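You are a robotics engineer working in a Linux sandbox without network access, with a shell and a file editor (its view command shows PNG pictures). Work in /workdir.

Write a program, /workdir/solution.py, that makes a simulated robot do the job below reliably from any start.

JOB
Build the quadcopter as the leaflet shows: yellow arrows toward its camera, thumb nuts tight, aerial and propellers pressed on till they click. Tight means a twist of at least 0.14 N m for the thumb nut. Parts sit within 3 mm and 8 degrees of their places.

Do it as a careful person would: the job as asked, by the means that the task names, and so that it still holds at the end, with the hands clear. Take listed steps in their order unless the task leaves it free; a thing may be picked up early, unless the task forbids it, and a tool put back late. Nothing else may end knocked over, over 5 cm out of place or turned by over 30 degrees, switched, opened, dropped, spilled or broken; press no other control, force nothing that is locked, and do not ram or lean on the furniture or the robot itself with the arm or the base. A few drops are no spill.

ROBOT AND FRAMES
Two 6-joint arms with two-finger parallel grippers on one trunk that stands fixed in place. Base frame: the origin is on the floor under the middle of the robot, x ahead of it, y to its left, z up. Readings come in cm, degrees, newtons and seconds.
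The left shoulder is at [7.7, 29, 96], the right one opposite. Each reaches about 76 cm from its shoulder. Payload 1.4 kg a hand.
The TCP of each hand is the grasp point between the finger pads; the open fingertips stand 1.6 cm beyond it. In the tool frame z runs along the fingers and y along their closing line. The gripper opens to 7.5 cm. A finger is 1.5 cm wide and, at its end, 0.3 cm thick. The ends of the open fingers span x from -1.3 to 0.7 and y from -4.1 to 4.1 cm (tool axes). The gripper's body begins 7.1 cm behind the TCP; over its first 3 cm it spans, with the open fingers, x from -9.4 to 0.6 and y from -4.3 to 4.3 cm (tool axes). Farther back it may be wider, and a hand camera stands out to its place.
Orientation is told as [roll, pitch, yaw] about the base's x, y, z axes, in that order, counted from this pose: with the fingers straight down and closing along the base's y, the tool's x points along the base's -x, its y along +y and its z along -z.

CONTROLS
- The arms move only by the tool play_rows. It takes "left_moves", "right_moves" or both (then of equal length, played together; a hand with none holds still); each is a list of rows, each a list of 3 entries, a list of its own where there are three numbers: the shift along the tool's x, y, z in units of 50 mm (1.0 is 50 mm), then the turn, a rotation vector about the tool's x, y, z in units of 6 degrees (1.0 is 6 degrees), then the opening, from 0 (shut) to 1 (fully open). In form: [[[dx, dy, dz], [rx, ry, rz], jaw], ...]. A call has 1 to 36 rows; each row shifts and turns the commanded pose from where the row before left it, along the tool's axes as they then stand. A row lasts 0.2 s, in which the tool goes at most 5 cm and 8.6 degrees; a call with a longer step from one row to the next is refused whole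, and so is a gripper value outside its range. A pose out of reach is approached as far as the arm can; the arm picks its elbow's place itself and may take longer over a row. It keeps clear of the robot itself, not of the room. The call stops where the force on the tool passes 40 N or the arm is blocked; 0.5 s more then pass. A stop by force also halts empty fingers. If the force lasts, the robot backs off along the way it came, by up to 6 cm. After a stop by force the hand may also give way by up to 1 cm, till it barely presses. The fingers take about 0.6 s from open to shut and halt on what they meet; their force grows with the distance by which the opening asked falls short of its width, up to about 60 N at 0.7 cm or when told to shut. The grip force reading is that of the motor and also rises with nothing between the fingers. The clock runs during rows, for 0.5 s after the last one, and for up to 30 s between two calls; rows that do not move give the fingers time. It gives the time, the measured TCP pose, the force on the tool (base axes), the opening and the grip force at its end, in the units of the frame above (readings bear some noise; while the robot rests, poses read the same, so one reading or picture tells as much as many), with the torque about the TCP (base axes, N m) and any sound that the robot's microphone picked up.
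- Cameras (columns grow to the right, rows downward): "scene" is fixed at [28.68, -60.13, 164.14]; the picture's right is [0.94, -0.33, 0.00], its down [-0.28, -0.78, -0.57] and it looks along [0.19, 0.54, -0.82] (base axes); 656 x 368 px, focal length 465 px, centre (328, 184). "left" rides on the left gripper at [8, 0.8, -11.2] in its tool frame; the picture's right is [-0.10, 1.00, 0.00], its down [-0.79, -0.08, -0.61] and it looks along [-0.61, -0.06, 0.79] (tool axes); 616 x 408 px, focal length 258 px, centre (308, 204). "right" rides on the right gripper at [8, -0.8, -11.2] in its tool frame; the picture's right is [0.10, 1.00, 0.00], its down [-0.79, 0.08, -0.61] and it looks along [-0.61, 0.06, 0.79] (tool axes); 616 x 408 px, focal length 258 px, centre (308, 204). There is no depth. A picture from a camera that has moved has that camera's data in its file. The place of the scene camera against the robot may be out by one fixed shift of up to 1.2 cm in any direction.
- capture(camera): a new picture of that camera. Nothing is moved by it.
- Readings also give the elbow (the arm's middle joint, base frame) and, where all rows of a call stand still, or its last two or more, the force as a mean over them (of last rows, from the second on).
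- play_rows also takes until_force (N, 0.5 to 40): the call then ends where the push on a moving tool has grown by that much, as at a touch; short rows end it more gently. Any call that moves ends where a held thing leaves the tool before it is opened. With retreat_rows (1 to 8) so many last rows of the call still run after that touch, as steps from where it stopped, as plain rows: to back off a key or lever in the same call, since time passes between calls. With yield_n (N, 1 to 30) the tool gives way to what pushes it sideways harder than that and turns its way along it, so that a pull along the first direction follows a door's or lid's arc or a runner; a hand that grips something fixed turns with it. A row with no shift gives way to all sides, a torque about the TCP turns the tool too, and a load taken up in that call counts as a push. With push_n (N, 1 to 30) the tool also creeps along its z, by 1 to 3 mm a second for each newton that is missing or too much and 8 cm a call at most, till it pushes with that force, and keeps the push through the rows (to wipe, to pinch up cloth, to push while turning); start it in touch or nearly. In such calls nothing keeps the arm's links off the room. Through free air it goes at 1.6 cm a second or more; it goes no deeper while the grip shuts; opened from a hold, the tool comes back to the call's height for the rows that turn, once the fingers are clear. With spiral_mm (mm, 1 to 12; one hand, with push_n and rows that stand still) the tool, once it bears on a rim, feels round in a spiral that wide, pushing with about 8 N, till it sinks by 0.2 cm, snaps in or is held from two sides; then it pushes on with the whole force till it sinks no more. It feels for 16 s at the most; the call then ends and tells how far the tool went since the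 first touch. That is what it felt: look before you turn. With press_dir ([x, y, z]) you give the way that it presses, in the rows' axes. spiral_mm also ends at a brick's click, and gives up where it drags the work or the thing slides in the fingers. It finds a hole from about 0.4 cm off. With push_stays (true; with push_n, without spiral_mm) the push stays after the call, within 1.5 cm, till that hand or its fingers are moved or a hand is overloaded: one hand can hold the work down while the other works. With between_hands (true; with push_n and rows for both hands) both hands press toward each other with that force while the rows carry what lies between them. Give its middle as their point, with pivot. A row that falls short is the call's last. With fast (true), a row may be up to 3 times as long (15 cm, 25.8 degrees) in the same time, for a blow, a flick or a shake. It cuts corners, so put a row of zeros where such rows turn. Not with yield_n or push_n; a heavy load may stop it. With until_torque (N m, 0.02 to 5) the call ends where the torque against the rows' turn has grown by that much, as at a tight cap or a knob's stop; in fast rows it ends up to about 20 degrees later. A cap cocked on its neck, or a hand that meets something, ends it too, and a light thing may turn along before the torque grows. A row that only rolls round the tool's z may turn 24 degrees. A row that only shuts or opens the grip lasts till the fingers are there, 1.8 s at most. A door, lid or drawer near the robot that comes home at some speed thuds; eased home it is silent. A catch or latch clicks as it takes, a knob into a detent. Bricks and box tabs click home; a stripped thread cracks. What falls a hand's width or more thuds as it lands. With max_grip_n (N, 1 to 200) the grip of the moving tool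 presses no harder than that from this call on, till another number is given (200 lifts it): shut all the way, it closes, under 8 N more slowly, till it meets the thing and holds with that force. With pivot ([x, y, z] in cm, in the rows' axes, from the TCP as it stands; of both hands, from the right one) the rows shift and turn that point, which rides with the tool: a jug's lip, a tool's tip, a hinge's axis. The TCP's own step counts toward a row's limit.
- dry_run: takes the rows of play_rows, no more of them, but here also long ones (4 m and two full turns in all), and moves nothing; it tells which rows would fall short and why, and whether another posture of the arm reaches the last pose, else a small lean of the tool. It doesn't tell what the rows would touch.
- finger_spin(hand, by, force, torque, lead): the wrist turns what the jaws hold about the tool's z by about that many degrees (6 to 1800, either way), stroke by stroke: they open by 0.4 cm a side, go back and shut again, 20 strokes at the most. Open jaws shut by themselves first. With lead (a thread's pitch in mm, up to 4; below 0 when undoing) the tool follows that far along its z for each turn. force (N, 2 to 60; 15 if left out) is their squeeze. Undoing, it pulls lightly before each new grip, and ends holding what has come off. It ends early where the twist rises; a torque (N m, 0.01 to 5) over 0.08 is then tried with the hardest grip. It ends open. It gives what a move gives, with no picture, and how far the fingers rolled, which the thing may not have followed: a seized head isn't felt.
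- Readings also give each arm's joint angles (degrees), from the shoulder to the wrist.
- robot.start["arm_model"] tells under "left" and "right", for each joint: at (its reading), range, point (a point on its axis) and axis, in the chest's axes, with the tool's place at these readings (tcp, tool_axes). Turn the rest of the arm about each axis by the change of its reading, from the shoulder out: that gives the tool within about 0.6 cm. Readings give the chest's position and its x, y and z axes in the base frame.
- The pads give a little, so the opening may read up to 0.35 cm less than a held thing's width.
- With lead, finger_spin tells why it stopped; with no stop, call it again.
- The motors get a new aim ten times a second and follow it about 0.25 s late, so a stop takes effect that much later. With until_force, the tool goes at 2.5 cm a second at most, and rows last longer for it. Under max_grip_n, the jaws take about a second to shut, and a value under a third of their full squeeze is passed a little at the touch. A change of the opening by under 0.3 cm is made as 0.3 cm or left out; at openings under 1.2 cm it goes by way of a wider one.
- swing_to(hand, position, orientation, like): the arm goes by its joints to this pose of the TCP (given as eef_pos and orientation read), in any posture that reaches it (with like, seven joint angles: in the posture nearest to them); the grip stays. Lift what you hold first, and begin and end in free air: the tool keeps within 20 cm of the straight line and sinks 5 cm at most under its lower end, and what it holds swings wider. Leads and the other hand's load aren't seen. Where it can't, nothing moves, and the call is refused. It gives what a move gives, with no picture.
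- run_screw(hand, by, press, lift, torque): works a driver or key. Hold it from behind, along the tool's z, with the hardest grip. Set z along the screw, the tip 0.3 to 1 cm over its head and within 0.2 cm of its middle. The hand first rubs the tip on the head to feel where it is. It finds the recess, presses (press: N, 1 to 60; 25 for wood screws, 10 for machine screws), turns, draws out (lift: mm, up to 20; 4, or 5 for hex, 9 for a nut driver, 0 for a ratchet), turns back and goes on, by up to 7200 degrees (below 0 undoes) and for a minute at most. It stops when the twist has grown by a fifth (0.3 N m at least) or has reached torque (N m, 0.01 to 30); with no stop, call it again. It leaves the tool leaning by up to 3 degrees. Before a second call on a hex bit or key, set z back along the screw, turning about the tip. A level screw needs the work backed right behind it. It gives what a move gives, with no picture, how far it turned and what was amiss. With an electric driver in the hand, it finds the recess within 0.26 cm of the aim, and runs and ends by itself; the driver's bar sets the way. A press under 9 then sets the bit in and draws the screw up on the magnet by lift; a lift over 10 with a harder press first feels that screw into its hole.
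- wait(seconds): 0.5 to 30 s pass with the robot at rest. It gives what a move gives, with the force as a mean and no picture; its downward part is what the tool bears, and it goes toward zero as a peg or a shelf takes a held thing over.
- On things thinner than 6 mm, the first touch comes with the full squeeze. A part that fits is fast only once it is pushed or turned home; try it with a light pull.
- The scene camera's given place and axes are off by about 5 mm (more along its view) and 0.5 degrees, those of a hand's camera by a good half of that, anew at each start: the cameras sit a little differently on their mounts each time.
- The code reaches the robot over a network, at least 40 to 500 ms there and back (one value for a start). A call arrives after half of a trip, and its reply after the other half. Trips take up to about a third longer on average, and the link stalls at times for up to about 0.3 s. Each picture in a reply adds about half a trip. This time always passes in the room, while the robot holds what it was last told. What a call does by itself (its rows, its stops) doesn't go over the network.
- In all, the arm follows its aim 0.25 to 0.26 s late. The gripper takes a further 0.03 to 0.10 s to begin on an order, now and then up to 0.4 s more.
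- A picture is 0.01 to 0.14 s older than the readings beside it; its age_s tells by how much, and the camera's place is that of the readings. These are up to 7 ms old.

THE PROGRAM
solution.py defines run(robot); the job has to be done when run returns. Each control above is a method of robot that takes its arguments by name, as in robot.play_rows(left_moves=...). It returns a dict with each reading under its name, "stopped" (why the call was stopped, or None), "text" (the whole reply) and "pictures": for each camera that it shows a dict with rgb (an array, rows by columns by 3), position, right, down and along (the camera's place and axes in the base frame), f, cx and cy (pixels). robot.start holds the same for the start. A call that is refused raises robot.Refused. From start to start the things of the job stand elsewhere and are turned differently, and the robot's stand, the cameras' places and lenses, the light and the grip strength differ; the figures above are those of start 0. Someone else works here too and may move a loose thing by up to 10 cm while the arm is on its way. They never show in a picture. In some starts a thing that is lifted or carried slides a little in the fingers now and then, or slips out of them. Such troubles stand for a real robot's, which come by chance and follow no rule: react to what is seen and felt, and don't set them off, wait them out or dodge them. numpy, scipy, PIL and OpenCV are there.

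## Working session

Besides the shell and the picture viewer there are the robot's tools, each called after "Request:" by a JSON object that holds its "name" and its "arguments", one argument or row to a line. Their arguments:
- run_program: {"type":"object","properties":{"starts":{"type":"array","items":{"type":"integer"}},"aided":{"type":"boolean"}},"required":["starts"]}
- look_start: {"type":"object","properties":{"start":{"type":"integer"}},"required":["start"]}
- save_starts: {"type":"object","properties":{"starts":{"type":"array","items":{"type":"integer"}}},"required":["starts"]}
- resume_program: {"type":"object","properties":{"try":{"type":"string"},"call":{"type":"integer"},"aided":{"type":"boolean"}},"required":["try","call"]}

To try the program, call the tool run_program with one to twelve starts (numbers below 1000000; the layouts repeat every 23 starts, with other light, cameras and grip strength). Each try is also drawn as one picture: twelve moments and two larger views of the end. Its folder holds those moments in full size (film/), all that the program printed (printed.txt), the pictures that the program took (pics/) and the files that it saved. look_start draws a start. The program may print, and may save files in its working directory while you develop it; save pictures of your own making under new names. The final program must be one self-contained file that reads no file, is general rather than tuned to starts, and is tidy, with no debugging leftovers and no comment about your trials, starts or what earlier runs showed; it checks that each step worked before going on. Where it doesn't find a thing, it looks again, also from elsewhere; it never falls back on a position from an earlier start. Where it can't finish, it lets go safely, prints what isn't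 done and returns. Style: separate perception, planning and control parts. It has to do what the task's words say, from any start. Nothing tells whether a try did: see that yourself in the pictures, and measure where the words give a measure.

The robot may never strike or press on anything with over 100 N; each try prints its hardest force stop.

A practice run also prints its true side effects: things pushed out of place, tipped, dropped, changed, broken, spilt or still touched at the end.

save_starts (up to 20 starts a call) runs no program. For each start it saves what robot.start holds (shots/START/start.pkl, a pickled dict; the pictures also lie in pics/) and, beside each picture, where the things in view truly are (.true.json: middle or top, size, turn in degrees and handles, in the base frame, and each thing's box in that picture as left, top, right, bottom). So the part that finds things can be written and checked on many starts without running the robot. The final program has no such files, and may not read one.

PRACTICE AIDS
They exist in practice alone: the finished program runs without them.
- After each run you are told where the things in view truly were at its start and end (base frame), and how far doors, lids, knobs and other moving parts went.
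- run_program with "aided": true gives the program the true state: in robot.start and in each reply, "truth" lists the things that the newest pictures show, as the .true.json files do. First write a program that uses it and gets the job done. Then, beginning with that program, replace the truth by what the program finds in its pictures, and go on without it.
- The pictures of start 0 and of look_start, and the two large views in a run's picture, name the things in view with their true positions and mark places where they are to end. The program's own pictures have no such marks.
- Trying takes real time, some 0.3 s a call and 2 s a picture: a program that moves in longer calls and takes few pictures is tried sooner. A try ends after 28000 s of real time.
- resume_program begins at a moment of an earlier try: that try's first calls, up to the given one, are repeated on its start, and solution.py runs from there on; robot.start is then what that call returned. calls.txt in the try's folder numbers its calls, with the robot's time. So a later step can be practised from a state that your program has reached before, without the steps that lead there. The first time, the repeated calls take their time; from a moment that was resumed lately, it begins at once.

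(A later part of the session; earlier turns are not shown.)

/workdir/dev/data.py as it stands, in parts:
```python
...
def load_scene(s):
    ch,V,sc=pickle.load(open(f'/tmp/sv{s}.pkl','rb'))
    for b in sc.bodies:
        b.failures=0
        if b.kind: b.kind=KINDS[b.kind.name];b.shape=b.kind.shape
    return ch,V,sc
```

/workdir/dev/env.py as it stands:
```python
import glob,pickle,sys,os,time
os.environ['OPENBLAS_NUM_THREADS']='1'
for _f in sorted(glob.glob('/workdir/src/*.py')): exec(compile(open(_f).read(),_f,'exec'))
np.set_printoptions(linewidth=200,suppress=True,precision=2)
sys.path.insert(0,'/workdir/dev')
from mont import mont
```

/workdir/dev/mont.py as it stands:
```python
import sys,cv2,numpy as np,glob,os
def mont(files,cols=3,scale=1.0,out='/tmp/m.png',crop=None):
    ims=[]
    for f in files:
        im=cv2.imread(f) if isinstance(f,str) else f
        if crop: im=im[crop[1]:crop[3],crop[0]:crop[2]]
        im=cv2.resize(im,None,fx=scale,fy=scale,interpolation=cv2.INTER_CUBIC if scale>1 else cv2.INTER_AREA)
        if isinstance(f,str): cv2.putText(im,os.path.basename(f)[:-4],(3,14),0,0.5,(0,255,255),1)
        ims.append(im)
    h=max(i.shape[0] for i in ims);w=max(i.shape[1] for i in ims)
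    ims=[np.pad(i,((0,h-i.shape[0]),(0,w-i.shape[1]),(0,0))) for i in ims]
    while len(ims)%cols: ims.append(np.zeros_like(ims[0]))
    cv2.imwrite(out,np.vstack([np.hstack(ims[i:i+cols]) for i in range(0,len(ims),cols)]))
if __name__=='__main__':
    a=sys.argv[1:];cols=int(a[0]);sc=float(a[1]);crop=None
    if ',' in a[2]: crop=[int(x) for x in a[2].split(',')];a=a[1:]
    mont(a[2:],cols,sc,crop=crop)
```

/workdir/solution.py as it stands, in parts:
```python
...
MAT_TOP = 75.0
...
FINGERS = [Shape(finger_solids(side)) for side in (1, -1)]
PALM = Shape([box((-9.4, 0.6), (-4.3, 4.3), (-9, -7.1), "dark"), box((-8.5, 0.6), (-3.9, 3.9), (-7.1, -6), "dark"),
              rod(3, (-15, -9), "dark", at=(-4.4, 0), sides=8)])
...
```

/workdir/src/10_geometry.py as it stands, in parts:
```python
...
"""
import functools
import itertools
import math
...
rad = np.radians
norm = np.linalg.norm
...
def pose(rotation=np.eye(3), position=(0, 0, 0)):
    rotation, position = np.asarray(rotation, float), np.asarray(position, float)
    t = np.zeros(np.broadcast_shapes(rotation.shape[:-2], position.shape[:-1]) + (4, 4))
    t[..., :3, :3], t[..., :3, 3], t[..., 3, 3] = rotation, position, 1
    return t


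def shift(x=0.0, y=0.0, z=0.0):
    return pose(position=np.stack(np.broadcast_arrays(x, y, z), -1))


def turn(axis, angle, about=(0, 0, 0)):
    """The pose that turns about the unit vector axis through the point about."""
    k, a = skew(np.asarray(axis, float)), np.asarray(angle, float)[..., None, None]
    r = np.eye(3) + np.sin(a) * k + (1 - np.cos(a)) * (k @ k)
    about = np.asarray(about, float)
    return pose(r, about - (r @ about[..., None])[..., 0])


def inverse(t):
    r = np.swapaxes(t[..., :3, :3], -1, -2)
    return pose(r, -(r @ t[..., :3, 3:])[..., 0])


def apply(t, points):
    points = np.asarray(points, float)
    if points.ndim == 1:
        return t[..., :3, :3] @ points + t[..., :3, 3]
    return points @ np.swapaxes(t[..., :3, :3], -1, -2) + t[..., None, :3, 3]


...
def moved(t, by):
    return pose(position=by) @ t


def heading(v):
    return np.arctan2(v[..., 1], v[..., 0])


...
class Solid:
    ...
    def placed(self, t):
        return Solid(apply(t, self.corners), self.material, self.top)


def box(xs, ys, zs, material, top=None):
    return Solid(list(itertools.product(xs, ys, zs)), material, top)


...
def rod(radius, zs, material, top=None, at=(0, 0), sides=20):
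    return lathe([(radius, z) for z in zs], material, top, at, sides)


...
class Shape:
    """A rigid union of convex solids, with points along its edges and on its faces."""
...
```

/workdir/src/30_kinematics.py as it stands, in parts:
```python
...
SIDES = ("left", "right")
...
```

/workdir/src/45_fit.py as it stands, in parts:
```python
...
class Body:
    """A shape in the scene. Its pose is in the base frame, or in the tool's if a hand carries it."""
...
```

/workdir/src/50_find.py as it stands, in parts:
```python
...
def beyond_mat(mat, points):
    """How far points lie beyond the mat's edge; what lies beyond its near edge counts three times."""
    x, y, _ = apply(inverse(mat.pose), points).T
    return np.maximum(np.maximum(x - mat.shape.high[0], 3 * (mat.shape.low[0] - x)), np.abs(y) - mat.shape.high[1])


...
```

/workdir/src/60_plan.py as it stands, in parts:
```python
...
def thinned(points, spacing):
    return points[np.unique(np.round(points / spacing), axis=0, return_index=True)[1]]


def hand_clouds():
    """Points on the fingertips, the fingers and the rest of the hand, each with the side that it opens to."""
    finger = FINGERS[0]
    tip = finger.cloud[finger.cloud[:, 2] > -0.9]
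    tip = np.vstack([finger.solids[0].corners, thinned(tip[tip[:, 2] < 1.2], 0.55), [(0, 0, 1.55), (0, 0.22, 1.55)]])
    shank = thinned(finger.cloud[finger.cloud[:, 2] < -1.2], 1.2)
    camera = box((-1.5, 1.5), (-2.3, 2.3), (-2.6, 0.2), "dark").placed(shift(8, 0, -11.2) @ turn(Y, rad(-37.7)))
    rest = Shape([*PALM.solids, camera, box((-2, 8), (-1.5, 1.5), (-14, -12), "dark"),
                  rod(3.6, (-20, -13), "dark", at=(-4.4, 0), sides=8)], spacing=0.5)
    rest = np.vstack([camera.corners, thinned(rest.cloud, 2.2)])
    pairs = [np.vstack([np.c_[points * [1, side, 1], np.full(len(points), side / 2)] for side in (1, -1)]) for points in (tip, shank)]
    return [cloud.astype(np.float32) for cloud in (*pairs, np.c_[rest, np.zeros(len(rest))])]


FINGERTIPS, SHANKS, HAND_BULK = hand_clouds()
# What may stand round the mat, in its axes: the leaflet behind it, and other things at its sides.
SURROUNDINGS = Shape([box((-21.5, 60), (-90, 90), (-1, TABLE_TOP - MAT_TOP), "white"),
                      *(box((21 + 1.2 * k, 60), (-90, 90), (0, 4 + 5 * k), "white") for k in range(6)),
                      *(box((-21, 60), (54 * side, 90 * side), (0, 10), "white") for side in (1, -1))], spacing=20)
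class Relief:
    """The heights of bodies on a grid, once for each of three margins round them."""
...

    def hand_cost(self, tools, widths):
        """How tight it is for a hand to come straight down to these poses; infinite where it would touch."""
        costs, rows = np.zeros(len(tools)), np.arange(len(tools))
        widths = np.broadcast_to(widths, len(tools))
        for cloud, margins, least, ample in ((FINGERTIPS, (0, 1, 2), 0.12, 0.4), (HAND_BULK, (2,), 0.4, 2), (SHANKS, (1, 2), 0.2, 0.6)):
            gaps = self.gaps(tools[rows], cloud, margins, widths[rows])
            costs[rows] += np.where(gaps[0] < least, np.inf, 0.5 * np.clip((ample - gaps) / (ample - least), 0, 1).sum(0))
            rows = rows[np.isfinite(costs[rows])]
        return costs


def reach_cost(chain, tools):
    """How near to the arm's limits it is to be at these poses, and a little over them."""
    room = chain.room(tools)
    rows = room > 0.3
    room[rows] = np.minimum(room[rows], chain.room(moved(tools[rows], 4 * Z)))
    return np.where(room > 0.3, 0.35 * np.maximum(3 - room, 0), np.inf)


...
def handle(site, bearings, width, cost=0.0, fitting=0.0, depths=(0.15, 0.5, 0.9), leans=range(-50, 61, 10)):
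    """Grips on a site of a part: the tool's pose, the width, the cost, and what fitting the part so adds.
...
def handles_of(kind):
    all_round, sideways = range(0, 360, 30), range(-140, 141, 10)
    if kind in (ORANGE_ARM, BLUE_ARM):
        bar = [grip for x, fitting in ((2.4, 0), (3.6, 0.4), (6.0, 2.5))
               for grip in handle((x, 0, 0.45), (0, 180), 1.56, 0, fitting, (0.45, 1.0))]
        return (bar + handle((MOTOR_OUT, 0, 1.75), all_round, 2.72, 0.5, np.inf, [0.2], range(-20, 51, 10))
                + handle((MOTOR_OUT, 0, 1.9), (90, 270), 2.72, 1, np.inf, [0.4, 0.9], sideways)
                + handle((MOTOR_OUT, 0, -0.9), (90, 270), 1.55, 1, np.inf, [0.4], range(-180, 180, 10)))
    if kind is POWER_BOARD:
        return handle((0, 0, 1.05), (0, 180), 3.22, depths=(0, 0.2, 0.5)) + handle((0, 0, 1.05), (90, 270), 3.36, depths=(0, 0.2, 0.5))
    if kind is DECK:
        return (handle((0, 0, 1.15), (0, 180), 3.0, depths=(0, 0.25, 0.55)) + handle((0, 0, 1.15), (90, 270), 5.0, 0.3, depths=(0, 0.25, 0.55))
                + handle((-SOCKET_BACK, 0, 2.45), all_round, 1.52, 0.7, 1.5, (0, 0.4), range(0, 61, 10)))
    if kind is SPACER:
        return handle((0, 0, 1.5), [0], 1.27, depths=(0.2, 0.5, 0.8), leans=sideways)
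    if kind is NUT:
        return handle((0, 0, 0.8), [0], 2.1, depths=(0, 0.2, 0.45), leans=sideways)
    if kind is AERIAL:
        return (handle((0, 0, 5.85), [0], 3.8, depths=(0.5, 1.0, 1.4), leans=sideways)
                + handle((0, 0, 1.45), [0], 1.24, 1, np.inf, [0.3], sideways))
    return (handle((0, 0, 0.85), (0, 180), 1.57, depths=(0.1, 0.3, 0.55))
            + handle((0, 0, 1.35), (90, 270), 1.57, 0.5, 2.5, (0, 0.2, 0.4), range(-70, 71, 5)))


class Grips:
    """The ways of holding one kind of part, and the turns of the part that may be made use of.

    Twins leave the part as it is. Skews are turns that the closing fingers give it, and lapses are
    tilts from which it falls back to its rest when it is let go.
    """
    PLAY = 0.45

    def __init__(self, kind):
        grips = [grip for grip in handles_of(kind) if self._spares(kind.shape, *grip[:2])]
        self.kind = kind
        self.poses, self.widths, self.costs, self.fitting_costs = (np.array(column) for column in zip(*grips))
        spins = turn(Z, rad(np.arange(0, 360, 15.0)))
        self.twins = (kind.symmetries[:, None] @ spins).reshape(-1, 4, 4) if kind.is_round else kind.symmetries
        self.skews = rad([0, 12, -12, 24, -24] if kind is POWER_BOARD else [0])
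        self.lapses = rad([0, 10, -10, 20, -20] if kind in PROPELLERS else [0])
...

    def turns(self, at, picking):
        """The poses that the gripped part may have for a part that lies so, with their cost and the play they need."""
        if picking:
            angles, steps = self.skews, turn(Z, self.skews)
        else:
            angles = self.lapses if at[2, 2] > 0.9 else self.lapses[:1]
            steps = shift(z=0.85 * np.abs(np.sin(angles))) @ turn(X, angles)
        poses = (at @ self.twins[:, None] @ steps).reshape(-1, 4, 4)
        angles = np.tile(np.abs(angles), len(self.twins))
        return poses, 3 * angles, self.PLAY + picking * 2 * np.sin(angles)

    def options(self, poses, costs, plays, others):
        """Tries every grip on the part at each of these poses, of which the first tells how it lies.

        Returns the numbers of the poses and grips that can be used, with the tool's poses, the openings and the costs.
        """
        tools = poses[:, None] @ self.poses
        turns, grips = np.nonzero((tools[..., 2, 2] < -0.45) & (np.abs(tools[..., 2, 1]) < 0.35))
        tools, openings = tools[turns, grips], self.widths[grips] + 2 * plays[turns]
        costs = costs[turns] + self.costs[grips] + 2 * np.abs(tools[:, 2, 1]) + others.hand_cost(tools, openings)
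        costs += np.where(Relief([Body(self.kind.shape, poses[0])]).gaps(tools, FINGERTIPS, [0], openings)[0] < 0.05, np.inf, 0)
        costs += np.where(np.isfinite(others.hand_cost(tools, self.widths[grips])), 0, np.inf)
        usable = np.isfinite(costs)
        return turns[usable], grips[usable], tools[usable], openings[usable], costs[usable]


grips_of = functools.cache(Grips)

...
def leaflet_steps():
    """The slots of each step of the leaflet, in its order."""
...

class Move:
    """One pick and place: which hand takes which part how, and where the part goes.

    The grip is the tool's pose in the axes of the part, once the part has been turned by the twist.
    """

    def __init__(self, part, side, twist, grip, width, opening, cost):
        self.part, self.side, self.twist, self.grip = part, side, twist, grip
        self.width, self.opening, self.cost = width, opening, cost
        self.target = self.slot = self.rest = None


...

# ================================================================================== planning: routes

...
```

```bash
cd /workdir; python3 - <<'E'
p='/workdir/src/60_plan.py';s=open(p).read()
a=s.index("def hand_clouds():");b=s.index("# What may stand round")
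s=s[:a]+'''CAMERA = box((-1.5, 1.5), (-2.3, 2.3), (-2.6, 0.2), "dark").placed(shift(8, 0, -11.2) @ turn(Y, rad(-37.7)))
HAND = Shape([*PALM.solids, CAMERA, box((-2, 8), (-1.5, 1.5), (-14, -12), "dark"),
              rod(3.6, (-20, -13), "dark", at=(-4.4, 0), sides=8)], spacing=0.5)


def hand_clouds():
    """Points on the fingertips, the fingers and the rest of the hand, each with the side that it opens to."""
    finger = FINGERS[0]
    tip = finger.cloud[finger.cloud[:, 2] > -0.9]
    tip = np.vstack([finger.solids[0].corners, thinned(tip[tip[:, 2] < 1.2], 0.55), [(0, 0, 1.55), (0, 0.22, 1.55)]])
    shank = thinned(finger.cloud[finger.cloud[:, 2] < -1.2], 1.2)
    rest = np.vstack([CAMERA.corners, thinned(HAND.cloud, 2.2)])
    pairs = [np.vstack([np.c_[points * [1, side, 1], np.full(len(points), side / 2)] for side in (1, -1)]) for points in (tip, shank)]
    return *pairs, np.c_[rest, np.zeros(len(rest))]


FINGERTIPS, SHANKS, HAND_BULK = hand_clouds()
'''+s[b:]
a=s.index("    def hand_cost(");b=s.index("def reach_cost")
s=s[:a]+'''    def hand_cost(self, tools, widths, openings):
        """How tight it is for a hand to come straight down to these poses and shut; infinite where it would touch."""
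        costs, rows = np.zeros(len(tools)), np.arange(len(tools))
        checks = [(FINGERTIPS, openings, (0, 1, 2), 0.12, 0.4), (HAND_BULK, openings, (2,), 0.4, 2),
                  (SHANKS, openings, (1, 2), 0.2, 0.6), (FINGERTIPS, widths, (0,), 0.12, 0.13)]
        for cloud, apart, margins, least, ample in checks:
            gaps = self.gaps(tools[rows], cloud, margins, apart[rows])
            costs[rows] += np.where(gaps[0] < least, np.inf, 0.5 * np.clip((ample - gaps) / (ample - least), 0, 1).sum(0))
            rows = rows[np.isfinite(costs[rows])]
        return costs

    def part_cost(self, kind, poses):
        """Infinite where a part that comes straight down to these poses would be too near to something."""
        return np.where(self.gaps(poses, kind.shape.cloud, [1])[0] > -0.1, 0, np.inf)


'''+s[b:]
s=s.replace('''            + handle((0, 0, 1.35), (90, 270), 1.57, 0.5, 2.5, (0, 0.2, 0.4), range(-70, 71, 5)))
''','''            + handle((0, 0, 1.35), (90, 270), 1.57, 0.5, 2.5, (0, 0.2, 0.4), range(-90, 91, 5))
            + [(turn(X, side * np.pi / 2, (0, 0, 1)) @ grip, *rest) for side in (1, -1)
               for grip, *rest in handle((0, 0, 1), (0, 180), 2.0, 1, np.inf, [0.3], range(-20, 51, 10))])
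''')
a=s.index("    def options(");b=s.index("grips_of = ")
s=s[:a]+'''    def options(self, poses, costs, plays, relief):
        """Tries every grip on the part at each of these poses, of which the first tells how it lies."""
        tools = poses[:, None] @ self.poses
        turns, grips = np.nonzero((tools[..., 2, 2] < -0.45) & (np.abs(tools[..., 2, 1]) < 0.35))
        tools, widths, openings = tools[turns, grips], self.widths[grips], self.widths[grips] + 2 * plays[turns]
        costs = costs[turns] + self.costs[grips] + 2 * np.abs(tools[:, 2, 1]) + relief.hand_cost(tools, widths, openings)
        usable = np.isfinite(costs) & (Relief([Body(self.kind.shape, poses[0])]).gaps(tools, FINGERTIPS, [0], openings)[0] > 0.05)
        return Options(*(column[usable] for column in (poses[turns], grips, tools, widths, openings, costs)))


Options = collections.namedtuple("Options", "poses grips tools widths openings costs")
'''+s[b:]
a=s.index("class Move:");b=s.index("# ================================================================================== planning: routes")
s=s[:a]+'''# Where a part is taken up: its pose as the shut fingers have it, and how far they must open before.
Taking = collections.namedtuple("Taking", "part pose opening")
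# Where a part is let go: at its slot, or at a spot where it will come to this rest.
Leaving = collections.namedtuple("Leaving", "pose slot rest")
# One pick and place. The grip is the tool's pose in the part's axes.
Move = collections.namedtuple("Move", "side grip width taking leaving cost")


class Table:
    """For each hand and grip, the cheapest way to take up or to leave a part."""

    def __init__(self, kind):
        self.costs = np.full((len(SIDES), len(grips_of(kind).poses)), np.inf)
        self.ways = np.empty(self.costs.shape, object)

    def offer(self, hand, grips, costs, way):
        """Takes in rows of grips and costs; way gives what is to be kept for a row."""
        order = np.argsort(costs)
        for row in order[np.unique(grips[order], return_index=True)[1]]:
            if costs[row] < self.costs[hand, grips[row]]:
                self.costs[hand, grips[row]], self.ways[hand, grips[row]] = costs[row], way(row)


class Planner:
    """Finds the next move on a part's way to its slot, by free spots on the mat if need be.

    Ghosts are bodies that aren't there yet, but that a move should allow for.
    """
    MOVE_COST, CLEARING_COST = 3.0, 8.0

    def __init__(self, scene):
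        self.scene, self.random, self.within_reach = scene, np.random.default_rng(0), set()

    def fixed_relief(self, ghosts=()):
        scene = self.scene
        return Relief([scene.mat, Body(SURROUNDINGS, scene.mat.pose), *scene.holders, *scene.built, *ghosts])

    def loose_relief(self, *left_out):
        return Relief([body for body in self.scene.loose if body not in left_out])

    def next_move(self, steps):
        """The next move for these open slots of each step, or None if there is no way."""
        for part in self.scene.loose:
            if part not in self.within_reach:
                self.within_reach.add(part)
                move = self._shut_in(part, steps) and self._parking(part, steps, [])
                if move:
                    self.within_reach.remove(part)
                    return move
        rearmost = min(slot.pose[0, 3] for slot in steps[0])
        for slots in ([slot for slot in steps[0] if slot.pose[0, 3] < rearmost + 1], steps[0]):
            for kind in dict.fromkeys(slot.kind for slot in slots):
                takings = self._takings([part for part in self.scene.loose if part.kind is kind], kind, self.fixed_relief())
                leavings = self._fittings([slot for slot in slots if slot.kind is kind], [])
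                if (takings.costs + leavings.costs).min() > takings.costs.min() + leavings.costs.min() + self.MOVE_COST:
                    self._add_spots(kind, leavings, leavings, [])
                move = self._cleared(self._best(kind, takings, leavings), steps, [])
                if move:
                    return move
        return None

    def _ghosts(self, kind, steps):
        """The parts that will have been fitted when it is the turn of this kind."""
        before = itertools.takewhile(lambda slots: all(slot.kind is not kind for slot in slots), steps)
        return [Body(slot.kind.shape, self.scene.base.pose @ slot.pose) for slots in before for slot in slots]

    def _shut_in(self, part, steps):
        """Whether a part will be hard to get at once those before it are fitted."""
        ghosts = self._ghosts(part.kind, steps)
        now, then = (self._takings([part], part.kind, self.fixed_relief(more), Relief([])).costs.min() for more in ([], ghosts))
        return then > now + self.MOVE_COST

    def _parking(self, part, steps, waiting):
        """A move that puts a part where it is out of the way of the drone and of the waiting moves."""
        kind, ghosts = part.kind, self._ghosts(part.kind, steps)
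        slots = [slot for slots in steps for slot in slots if slot.kind is kind]
        keep_clear = [Body(slot.kind.shape, self.scene.base.pose @ slot.pose) for slot in steps[0]]
        for move in waiting:
            for at in (move.taking.pose, move.leaving.pose):
                keep_clear += [Body(shape, at @ move.grip) for shape in (HAND, *FINGERS)] + [Body(move.taking.part.shape, at)]
        spots = Table(kind)
        self._add_spots(kind, self._fittings(slots, ghosts), spots, ghosts, keep_clear)
        return self._cleared(self._best(kind, self._takings([part], kind, self.fixed_relief()), spots), steps, waiting)

    def _cleared(self, move, steps, waiting):
        """The move itself, or the one that takes away a loose part that is in its way."""
        if move is None:
            return None
        part = move.taking.part
        poses = np.array([move.taking.pose, move.leaving.pose])
        widths, openings = np.full(2, move.width), np.array([move.taking.opening, move.width + 2 * Grips.LEAST_PLAY])
        for other in self.scene.loose:
            if other is not part and norm(poses[:, :3, 3] - other.middle, axis=1).min() < 28:
                relief = Relief([other])
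                if np.isinf(relief.hand_cost(poses @ move.grip, widths, openings).sum() + relief.part_cost(part.kind, poses[1:])[0]):
                    waits = len(waiting) > 2 or any(other is earlier.taking.part for earlier in waiting)
                    return None if waits else self._parking(other, steps, waiting + [move])
        return move

    def _takings(self, parts, kind, fixed, loose=None):
        table, grips = Table(kind), grips_of(kind)
        for part in parts:
            found = grips.options(*grips.turns(part.pose, True), fixed)
            crowding = (loose or self.loose_relief(part)).hand_cost(found.tools, found.widths, found.openings)
            costs = found.costs + np.minimum(crowding, self.CLEARING_COST) + part.failures * self.random.uniform(0, 2, len(crowding))
            for hand, chain in enumerate(self.scene.chains):
                table.offer(hand, found.grips, costs + reach_cost(chain, found.tools),
                            lambda row: Taking(part, found.poses[row], found.openings[row]))
        return table

    def _fittings(self, slots, ghosts):
        kind = slots[0].kind
        table, grips, fixed, loose = Table(kind), grips_of(kind), self.fixed_relief(ghosts), self.loose_relief()
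        spins = rad(np.arange(0, 360, 15.0) if kind.is_round or kind in PROPELLERS else np.zeros(1))
        for slot in slots:
            askew = (kind in PROPELLERS) * 1.0 * (np.abs(np.sin(spins)) > 0.1)
            found = grips.options(self.scene.base.pose @ slot.pose @ turn(Z, spins), askew, np.full(len(spins), Grips.LEAST_PLAY), fixed)
            crowding = loose.hand_cost(found.tools, found.widths, found.openings)
            costs = found.costs + np.minimum(crowding, self.CLEARING_COST) + grips.fitting_costs[found.grips]
            for hand, chain in enumerate(self.scene.chains):
                table.offer(hand, found.grips, costs + reach_cost(chain, found.tools), lambda row: Leaving(found.poses[row], slot, None))
        return table

    def _add_spots(self, kind, goals, spots, ghosts, keep_clear=()):
        """Offers to the table of spots those from which further moves lead to the goals."""
        scene, layers = self.scene, []
        relief = self.fixed_relief([*ghosts, *scene.loose])
        crowded = Relief([*scene.holders, *scene.built, *scene.loose, *ghosts, *keep_clear])
        for rest in kind.rests[:kind.rests_on_mat]:
            steps = self._free_places(kind, rest, crowded)[:80 if kind.is_round else 300]
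            if len(steps):
                taking = self._spot_table(kind, True, rest, steps, relief)
                alike = len(grips_of(kind).skews) == len(grips_of(kind).lapses)
                layers.append((rest, steps, taking[0], *(taking if alike else self._spot_table(kind, False, rest, steps, relief))))
        for rest, steps, taking, leaving, poses in layers * 4:
            onward = (taking + np.minimum(goals.costs, spots.costs)).min((1, 2)) + self.MOVE_COST + 1.5 * (rest[2, 2] < 0.9)
            totals = leaving + onward[:, None, None]
            for hand, (best, costs) in enumerate(zip(totals.argmin(0), totals.min(0))):
                spots.offer(hand, np.arange(len(best)), costs, lambda row: Leaving(poses(best[row], hand, row), None, steps[best[row]] @ rest))

    def _free_places(self, kind, rest, relief):
        """Random shifts and turns that bring a part from its rest to where it lies free on the mat."""
        places = apply(self.scene.mat.pose, self.random.uniform([-17, -40, 0], [12, 40, 0], (3000, 3)))
        steps = shift(*places.T[:2]) @ turn(Z, self.random.uniform(-np.pi, np.pi, len(places)))
        corners = apply(steps @ rest, kind.shape.corners[::4])
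        steps = steps[beyond_mat(self.scene.mat, corners.reshape(-1, 3)).reshape(len(steps), -1).max(1) < -1]
        return steps[relief.gaps(steps @ rest, thinned(kind.shape.cloud, 0.8), [2])[0] > MAT_TOP]

    def _spot_table(self, kind, taking, rest, steps, relief):
        """The cost for each spot, hand and grip, and a function that gives the pose of the part gripped so."""
        grips, middle = grips_of(kind), shift(*self.scene.mat.pose[:2, 3])
        found = grips.options(*grips.turns(middle @ rest, taking), Relief([self.scene.mat]))
        steps = steps @ inverse(middle)
        tools = steps[:, None] @ found.tools
        reach = np.array([reach_cost(chain, tools.reshape(-1, 4, 4)).reshape(tools.shape[:2]) for chain in self.scene.chains])
        spots, rows = np.nonzero(np.isfinite(reach).any(0))
        room = relief.hand_cost(tools[spots, rows], found.widths[rows], found.openings[rows]) + found.costs[rows]
        table = np.full((len(steps), len(SIDES), len(grips.poses)), np.inf)
        chosen = np.zeros(table.shape, int)
        for hand, costs in enumerate(room + reach[:, spots, rows]):
            order = np.argsort(-costs)
            cells = spots[order], hand, found.grips[rows[order]]
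            table[cells], chosen[cells] = costs[order], rows[order]
        return table, lambda spot, hand, grip: steps[spot] @ found.poses[chosen[spot, hand, grip]]

    @staticmethod
    def _best(kind, takings, leavings):
        totals, grips = takings.costs + leavings.costs, grips_of(kind)
        best = hand, grip = np.unravel_index(totals.argmin(), totals.shape)
        if np.isfinite(totals[best]):
            return Move(SIDES[hand], grips.poses[grip], grips.widths[grip], takings.ways[best], leavings.ways[best], totals[best])
        return None


'''+s[b:]
s=s.replace("    PLAY = 0.45\n","    PLAY, LEAST_PLAY = 0.45, 0.25\n").replace("def turns(self, at, picking):","def turns(self, at, taking):").replace("if picking:","if taking:").replace("self.PLAY + picking *","self.PLAY + taking *")
s=s.replace('''        return steps[relief.gaps(steps @ rest, thinned(kind.shape.cloud, 0.8), [2])[0] > MAT_TOP]''','''        return steps[relief.gaps(moved(steps @ rest, -MAT_TOP / 2 * Z), thinned(kind.shape.cloud, 0.8), [2])[0] > 0]''')
open(p,'w').write(s)
p='/workdir/src/10_geometry.py';s=open(p).read()
s=s.replace("import functools\n","import collections\nimport functools\n");open(p,'w').write(s)
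E
cat > /tmp/p.py <<'E'
exec(open('/workdir/dev/env.py').read());exec(open('/workdir/dev/data.py').read())
verbose='-v' in sys.argv
f=lambda T:'(%.0f,%.0f,%.1f) L%.0f b%.0f'%(*T[:3,3],np.degrees(np.arctan2(-T[2,0],-T[2,2])),np.degrees(heading(np.cross(T[:3,1],Z))))
for s in [int(a) for a in sys.argv[1:] if a!='-v']:
    ch,V,sc=load_scene(s);del V
    sc.base.pose=shift(*sc.base.pose[:2,3],MAT_TOP+1.68)@turn(Z,heading(sc.base.pose[:3,0]))
    pl=Planner(sc);t0=time.time();line=[];steps=leaflet_steps();N=0;worst=0
    while steps:
        slots=steps[0];n=0;name=slots[0].kind.name[-6:]
        while slots:
            t=time.time();m=pl.next_move(steps) if n<22 else None;n+=1;N+=1
            if m is None:
                sl=min(slots,key=lambda s:s.pose[0,3]);b=[b for b in sc.loose if b.kind is sl.kind];
                print('   fail',s,n,sl.name,[x.middle for x in b],'pick',[float(round(pl._takings([x],x.kind,pl.fixed_relief()).costs.min(),1)) for x in b],'goal',pl._fittings([sl],[]).costs.min())
                slots.remove(sl)
                b=b[0];sc.loose.remove(b);b.pose=sc.base.pose@sl.pose;sc.built.append(b);continue
            part,L=m.taking.part,m.leaving
            if verbose:print('%-16s %-5s w%.1f %-28s -> %-28s %-28s cost %.1f  %.1fs'%(part.kind.name,m.side,m.width,f(m.taking.pose@m.grip),f(L.pose@m.grip),L.slot.name if L.slot else '',m.cost,time.time()-t))
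            sc.loose.remove(part)
            if L.slot: slots.remove(L.slot);sc.built.append(part);part.pose=L.pose;worst=max(worst,m.cost)
            else: sc.loose.append(Body(part.shape,L.rest,kind=part.kind))
        line.append(f'{name} {n}');steps.pop(0)
    print(s,'%.0fs'%(time.time()-t0),N,' | '.join(line),'worst %.1f'%worst,flush=True)
E
python3 /tmp/p.py 0 -v
```

```text
thumb nut        right w2.1 (49,-5,77.2) L-19 b133       -> (38,12,77.1) L-20 b-63                                    cost 5.5  0.9s
controller deck  right w3.0 (60,-10,77.4) L40 b56        -> (51,16,77.3) L40 b60                                      cost 6.8  0.5s
blue motor arm   left  w1.6 (37,39,77.1) L49 b-64        -> (59,-2,77.9) L40 b-45        rear left blue motor arm     cost 1.8  0.1s
blue motor arm   left  w1.6 (54,39,77.7) L11 b-78        -> (41,-8,77.1) L18 b-48                                     cost 6.2  0.2s
blue motor arm   right w1.6 (39,-5,76.8) L48 b-48        -> (59,7,77.9) L40 b45          rear right blue motor arm    cost 2.8  0.1s
orange motor arm left  w1.6 (47,34,77.0) L11 b90         -> (48,8,77.5) L20 b-45         front right orange motor arm cost 0.6  0.1s
orange motor arm left  w2.7 (60,32,79.6) L39 b60         -> (38,2,79.5) L33 b-90                                      cost 6.4  0.2s
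orange motor arm right w1.6 (41,-4,77.2) L22 b-60        -> (49,-3,78.0) L30 b45         front left orange motor arm  cost 1.1  0.1s
   fail 0 1 power board [array([67.34,  6.1 , 75.95])] pick [inf] goal 1.2181424407958987
spacer           left  w1.3 (40,7,77.1) L30 b-18         -> (57,6,79.9) L30 b0           rear right spacer            cost 0.9  0.1s
spacer           right w1.3 (44,-1,76.9) L40 b79         -> (57,-1,79.7) L40 b60         rear left spacer             cost 1.4  0.1s
spacer           left  w1.3 (35,26,77.2) L20 b47         -> (51,5,80.0) L20 b15          front right spacer           cost 0.9  0.1s
spacer           left  w1.3 (42,17,77.1) L31 b-23        -> (51,-1,79.9) L30 b0          front left spacer            cost 0.9  0.0s
controller deck  left  w3.0 (52,17,77.2) L30 b-120       -> (54,2,82.2) L30 b0           controller deck              cost 1.4  0.0s
thumb nut        left  w2.1 (38,13,77.0) L40 b-108       -> (57,6,82.2) L40 b-75         rear right thumb nut         cost 2.2  0.1s
thumb nut        left  w2.1 (50,-9,77.1) L39 b-15        -> (57,0,82.2) L40 b-60         rear left thumb nut          cost 2.2  0.1s
thumb nut        left  w2.1 (36,6,77.1) L19 b36          -> (51,6,82.3) L20 b-75         front right thumb nut        cost 1.3  0.1s
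thumb nut        right w2.1 (43,-36,77.2) L30 b34        -> (51,-1,82.4) L30 b60         front left thumb nut         cost 1.6  0.0s
aerial           left  w3.8 (55,26,77.6) L-34 b100       -> (55,2,87.7) L40 b0           aerial                       cost 0.5  0.0s
green propeller  right w2.0 (49,-28,77.1) L-10 b-101     -> (39,-5,77.0) L-10 b79                                     cost 17.2  1.1s
green propeller  left  w1.6 (37,-5,76.7) L55 b-11        -> (63,13,81.7) L-35 b105       rear right green propeller   cost 9.0  1.0s
white propeller  right w1.6 (36,-28,76.8) L53 b30        -> (36,5,77.5) L-40 b162                                     cost 11.5  1.0s
white propeller  right w1.6 (36,5,77.5) L45 b-18         -> (63,-7,81.5) L45 b45         rear left white propeller    cost 5.9  0.1s
green propeller  right w2.0 (46,-17,77.1) L0 b6          -> (50,-29,77.0) L-0 b-61                                    cost 15.0  1.0s
green propeller  right w1.6 (48,-30,76.9) L45 b29        -> (45,-6,81.5) L-45 b135       front left green propeller   cost 7.3  1.0s
white propeller  right w1.6 (55,-36,77.0) L42 b-12       -> (39,-5,77.7) L-40 b123                                    cost 8.0  1.0s
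white propeller  left  w1.6 (40,-6,77.1) L10 b-147       -> (45,12,81.1) L10 b-45        front right white propeller  cost 1.5  0.1s
0 9s 27 or arm 8 |  board 1 | spacer 4 | r deck 1 | mb nut 4 | aerial 1 | peller 8 worst 9.0
```

```bash
cd /workdir; cat > /tmp/q.py <<'E'
exec(open('/workdir/dev/env.py').read());exec(open('/workdir/dev/data.py').read())
f=lambda T:'(%.0f,%.0f,%.1f) L%.0f b%.0f'%(*T[:3,3],np.degrees(np.arctan2(-T[2,0],-T[2,2])),np.degrees(heading(np.cross(T[:3,1],Z))))
for s in range(23):
    ch,V,sc=load_scene(s);del V
    sc.base.pose=shift(*sc.base.pose[:2,3],MAT_TOP+1.68)@turn(Z,heading(sc.base.pose[:3,0]))
    pl=Planner(sc);fx=pl.fixed_relief()
    for b in sc.loose:
        c=pl._takings([b],b.kind,fx,Relief([])).costs.min()
        if c>3.5:
            g=grips_of(b.kind);o=g.options(*g.turns(b.pose,True),fx);o2=g.options(*g.turns(b.pose,True),Relief([sc.mat]))
            best=lambda o:max([(c.room(o.tools).max(),f(o.tools[c.room(o.tools).argmax()])) for c in sc.chains]) if len(o.tools) else None
            print(s,b.kind.name,b.middle,'yaw %.0f tilt %.0f'%(np.degrees(heading(b.pose[:3,0])),np.degrees(np.arccos(b.pose[2,2]))),'base',sc.base.pose[:2,3],'cost %.1f'%c,len(o.tools),best(o),len(o2.tools),best(o2))
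E
python3 /tmp/q.py
```

```text
0 power board [67.34  6.1  75.95] yaw 10 tilt 0 base [54.45  2.49] cost inf 69 (np.float64(0.6068697040878703), '(66,6,77.4) L40 b-14') 310 (np.float64(4.327145862495456), '(66,6,77.2) L50 b-14')
1 power board [ 68.12 -10.48  75.95] yaw -56 tilt 0 base [54.77 -3.09] cost inf 122 (np.float64(-6.516433901531627), '(67,-10,77.5) L30 b-32') 302 (np.float64(-2.1426463064643806), '(67,-10,77.2) L50 b-32')
1 controller deck [ 74.1  -37.8   76.43] yaw -43 tilt 9 base [54.77 -3.09] cost inf 1 (np.float64(-2.1426463064643806), '(72,-37,78.8) L41 b-13') 41 (np.float64(-2.1426463064643806), '(72,-37,78.8) L41 b-13')
1 green propeller [ 59.53 -42.37  75.9 ] yaw -116 tilt 91 base [54.77 -3.09] cost inf 24 (np.float64(-2.1426463064643806), '(59,-43,77.1) L-21 b-116') 46 (np.float64(-2.1426463064643806), '(59,-43,77.1) L-21 b-116')
2 power board [ 66.18 -19.7   76.39] yaw -80 tilt 6 base [55.07 -2.46] cost inf 55 (np.float64(-3.1536158030125563), '(66,-20,78.0) L-25 b-104') 56 (np.float64(-3.1536158030125563), '(66,-20,78.0) L-25 b-104')
2 aerial [68.09 -0.89 76.3 ] yaw 85 tilt 73 base [55.07 -2.46] cost inf 85 (np.float64(-2.146116558478928), '(67,2,77.6) L43 b-70') 117 (np.float64(0.14303907983754272), '(67,2,77.5) L53 b-70')
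3 power board [ 65.7  -31.01  76.76] yaw -180 tilt 0 base [55.03 -7.54] cost inf 64 (np.float64(-6.854398554942492), '(65,-31,78.5) L10 b0') 330 (np.float64(10.160605466456794), '(65,-31,78.0) L50 b0')
3 aerial [65.42 18.93 76.26] yaw -127 tilt 74 base [55.03 -7.54] cost inf 31 (np.float64(0.7271892331584198), '(65,21,77.0) L-7 b107') 82 (np.float64(2.174097595261846), '(66,17,77.8) L-47 b107')
3 white propeller [ 60.31 -45.23  75.98] yaw -142 tilt 117 base [55.03 -7.54] cost inf 0 None 0 None
4 green propeller [ 55.12 -43.21  75.99] yaw 80 tilt 121 base [55.73 -7.11] cost inf 0 None 0 None
4 aerial [68.91 19.21 76.25] yaw -87 tilt 73 base [55.73 -7.11] cost inf 44 (np.float64(0.3336689190086517), '(70,18,77.5) L47 b-57') 112 (np.float64(0.3336689190086517), '(70,18,77.5) L47 b-57')
5 aerial [72.92 38.69 76.3 ] yaw -142 tilt 72 base [56.61  1.33] cost inf 26 (np.float64(0.270014874136308), '(71,36,77.5) L52 b45') 97 (np.float64(0.270014874136308), '(71,36,77.5) L52 b45')
6 orange motor arm [75.43 22.76 76.47] yaw -154 tilt 14 base [54.96 -8.49] cost inf 6 (np.float64(-2.1465487730260966), '(70,21,79.7) L37 b-3') 151 (np.float64(-2.1465487730260966), '(70,21,79.7) L37 b-3')
6 controller deck [ 71.95 -44.83  76.66] yaw 164 tilt 11 base [54.96 -8.49] cost inf 0 None 0 None
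6 aerial [72.21 -2.91 75.84] yaw 178 tilt 63 base [54.96 -8.49] cost inf 8 (np.float64(-3.951193711393536), '(69,-3,77.6) L43 b-6') 93 (np.float64(-2.1999817429320228), '(69,-3,77.4) L53 b-6')
7 controller deck [ 74.9  -30.25  76.31] yaw -94 tilt 11 base [55.74  2.48] cost inf 0 None 33 (np.float64(-7.957850756505735), '(74,-29,78.7) L29 b-4')
7 aerial [65.93  8.54 76.23] yaw -131 tilt 74 base [55.74  2.48] cost inf 62 (np.float64(-2.139267932211622), '(65,6,77.4) L54 b63') 91 (np.float64(0.11238323386836413), '(64,6,77.4) L54 b68')
8 power board [ 68.08 -23.01  75.95] yaw -97 tilt 0 base [56.45 -7.88] cost inf 234 (np.float64(0.05781190725214458), '(67,-24,77.2) L50 b59') 297 (np.float64(0.05781190725214458), '(67,-24,77.2) L50 b59')
8 controller deck [ 65.46 -40.49  77.18] yaw -153 tilt 7 base [56.45 -7.88] cost inf 35 (np.float64(-3.679314129396033), '(66,-40,79.6) L21 b-3') 40 (np.float64(-3.679314129396033), '(66,-40,79.6) L21 b-3')
8 aerial [66.4  10.72 76.27] yaw -148 tilt 73 base [56.45 -7.88] cost inf 63 (np.float64(-2.4814761927370554), '(64,9,77.9) L-33 b-128') 101 (np.float64(-1.983597159336348), '(64,8,77.5) L53 b48')
8 white propeller [ 47.01 -42.7   76.07] yaw 112 tilt 80 base [56.45 -7.88] cost inf 0 None 26 (np.float64(14.328813054637713), '(45,-43,76.9) L60 b22')
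9 power board [ 76.59 -32.38  75.62] yaw 141 tilt 7 base [56.48  2.05] cost inf 0 None 0 None
9 orange motor arm [71.73 31.61 76.95] yaw 81 tilt 10 base [56.48  2.05] cost inf 88 (np.float64(-2.1135025988119125), '(72,37,79.6) L43 b-40') 178 (np.float64(-2.1135025988119125), '(72,37,79.6) L43 b-40')
9 green propeller [ 49.58 -33.58  75.83] yaw -94 tilt 93 base [56.48  2.05] cost inf 4 (np.float64(-22.12457508337925), '(51,-34,77.0) L43 b176') 30 (np.float64(8.174489250309286), '(50,-33,77.0) L10 b-94')
9 aerial [64.03 33.9  76.29] yaw 27 tilt 74 base [56.48  2.05] cost inf 70 (np.float64(-2.0215194384913886), '(64,35,77.7) L36 b73') 76 (np.float64(-2.0215194384913886), '(64,35,77.7) L36 b73')
10 power board [68.7  -8.87 76.73] yaw -145 tilt 8 base [55.44 12.27] cost inf 0 None 0 None
10 green propeller [ 57.93 -12.67  75.88] yaw -118 tilt 91 base [55.44 12.27] cost inf 6 (np.float64(-8.773567447768684), '(59,-13,77.2) L31 b152') 42 (np.float64(7.428149721793808), '(58,-13,76.8) L40 b62')
11 power board [ 65.25 -18.75  76.53] yaw -79 tilt 7 base [55.84  1.03] cost inf 13 (np.float64(-4.37975844820204), '(65,-19,78.3) L-3 b-103') 13 (np.float64(-4.37975844820204), '(65,-19,78.3) L-3 b-103')
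11 aerial [68.93  9.26 76.28] yaw -48 tilt 73 base [55.84  1.03] cost inf 26 (np.float64(-2.069783358722973), '(70,9,77.6) L47 b-9') 85 (np.float64(-2.069783358722973), '(70,9,77.6) L47 b-9')
12 green propeller [ 56.48 -29.67  75.88] yaw 125 tilt 88 base [54.39  6.68] cost inf 8 (np.float64(-3.730488975504058), '(57,-30,77.0) L20 b125') 32 (np.float64(14.958657775950927), '(55,-31,76.8) L53 b35')
13 power board [ 67.31 -27.98  76.68] yaw -62 tilt 8 base [54.93 -7.46] cost inf 2 (np.float64(-8.43788799113618), '(67,-28,78.4) L2 b94') 2 (np.float64(-8.43788799113618), '(67,-28,78.4) L2 b94')
13 orange motor arm [72.   10.25 76.96] yaw -86 tilt 9 base [54.93 -7.46] cost inf 11 (np.float64(-2.8040556473641374), '(72,6,79.4) L58 b-56') 182 (np.float64(-2.8040556473641374), '(72,6,79.4) L58 b-56')
13 controller deck [ 69.6  -43.23  77.29] yaw 6 tilt 11 base [54.93 -7.46] cost inf 14 (np.float64(0.8350235383288407), '(68,-43,79.8) L39 b6') 43 (np.float64(0.8350235383288407), '(68,-43,79.8) L39 b6')
13 aerial [68.13 -1.78 76.3 ] yaw 176 tilt 74 base [54.93 -7.46] cost inf 19 (np.float64(-2.3891991344498393), '(65,-2,77.7) L34 b8') 91 (np.float64(4.649712292182031), '(65,-2,77.4) L54 b8')
14 power board [ 60.96 -21.42  76.54] yaw 101 tilt 8 base [55.06  2.2 ] cost inf 2 (np.float64(-8.237410633601627), '(61,-21,78.3) L-2 b11') 2 (np.float64(-8.237410633601627), '(61,-21,78.3) L-2 b11')
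16 power board [69.89 -4.59 75.94] yaw 71 tilt 0 base [56.23 11.7 ] cost inf 185 (np.float64(-0.29869017618887106), '(69,-5,77.1) L50 b47') 295 (np.float64(-0.29869017618887106), '(69,-5,77.1) L50 b47')
16 controller deck [ 76.12 -19.53  76.24] yaw -127 tilt 7 base [56.23 11.7 ] cost inf 0 None 31 (np.float64(-13.15119860625218), '(76,-19,78.6) L23 b22')
17 controller deck [ 74.69 -22.67  76.37] yaw -137 tilt 9 base [54.7  11.87] cost inf 0 None 3 (np.float64(-20.01290480517246), '(76,-22,78.8) L9 b-168')
17 green propeller [ 56.47 -25.21  75.95] yaw 89 tilt 83 base [54.7  11.87] cost inf 2 (np.float64(-1.4533904878318824), '(57,-26,77.1) L22 b89') 22 (np.float64(-0.2093725737955407), '(57,-25,77.2) L-12 b-91')
17 aerial [67.73 12.59 76.29] yaw 63 tilt 73 base [54.7  11.87] cost inf 59 (np.float64(-2.2324923042747784), '(67,15,77.9) L-43 b106') 73 (np.float64(-2.1837202830633764), '(67,16,77.5) L53 b-74')
17 white propeller [ 39.83 -23.    75.94] yaw -48 tilt 123 base [54.7  11.87] cost inf 0 None 0 None
18 controller deck [ 70.06 -32.35  77.18] yaw -65 tilt 11 base [55.07 -2.5 ] cost inf 5 (np.float64(-2.59064953139287), '(69,-31,79.7) L29 b-4') 31 (np.float64(-2.59064953139287), '(69,-31,79.7) L29 b-4')
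19 power board [65.14 -3.75 76.34] yaw 134 tilt 4 base [55.79 12.02] cost inf 65 (np.float64(-6.597630566440024), '(65,-3,78.0) L-23 b145') 74 (np.float64(-6.597630566440024), '(65,-3,78.0) L-23 b145')
20 controller deck [ 73.3  -25.18  76.71] yaw 127 tilt 12 base [56.28  6.9 ] cost inf 0 None 1 (np.float64(-20.293362951011765), '(74,-26,79.1) L-1 b8')
20 green propeller [ 54.93 -30.55  75.91] yaw 71 tilt 111 base [56.28  6.9 ] cost inf 0 None 0 None
20 aerial [68.56 24.54 76.27] yaw -114 tilt 74 base [56.28  6.9 ] cost inf 43 (np.float64(-2.552143988416603), '(69,22,78.0) L-7 b116') 71 (np.float64(-2.552143988416603), '(69,22,78.0) L-7 b116')
21 power board [ 67.13 -32.49  76.66] yaw 92 tilt 11 base [60.5  -7.96] cost inf 0 None 0 None
21 aerial [75.24 -5.59 76.27] yaw -142 tilt 74 base [60.5  -7.96] cost inf 69 (np.float64(-13.009449310138592), '(75,-8,78.0) L-23 b-88') 80 (np.float64(-13.009449310138592), '(75,-8,78.0) L-23 b-88')
21 white propeller [ 58.11 -22.11  75.9 ] yaw -79 tilt 92 base [60.5  -7.96] cost inf 28 (np.float64(-2.2169680933545304), '(58,-22,77.1) L-20 b-79') 32 (np.float64(-2.2169680933545304), '(58,-22,77.1) L-20 b-79')
```

```bash
cd /workdir; ls shots/0 shots/0/pics 2>/dev/null; python3 dev/mont.py 3 1 $(for s in 1 6 9 13 16 17 20 21 7; do ls shots/$s/pics/*scene.png; done)
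```

```text
shots/0:
pics
start.pkl

shots/0/pics:
000_left.json
000_left.png
000_left.true.json
000_right.json
000_right.png
000_right.true.json
000_scene.json
000_scene.png
000_scene.true.json
```

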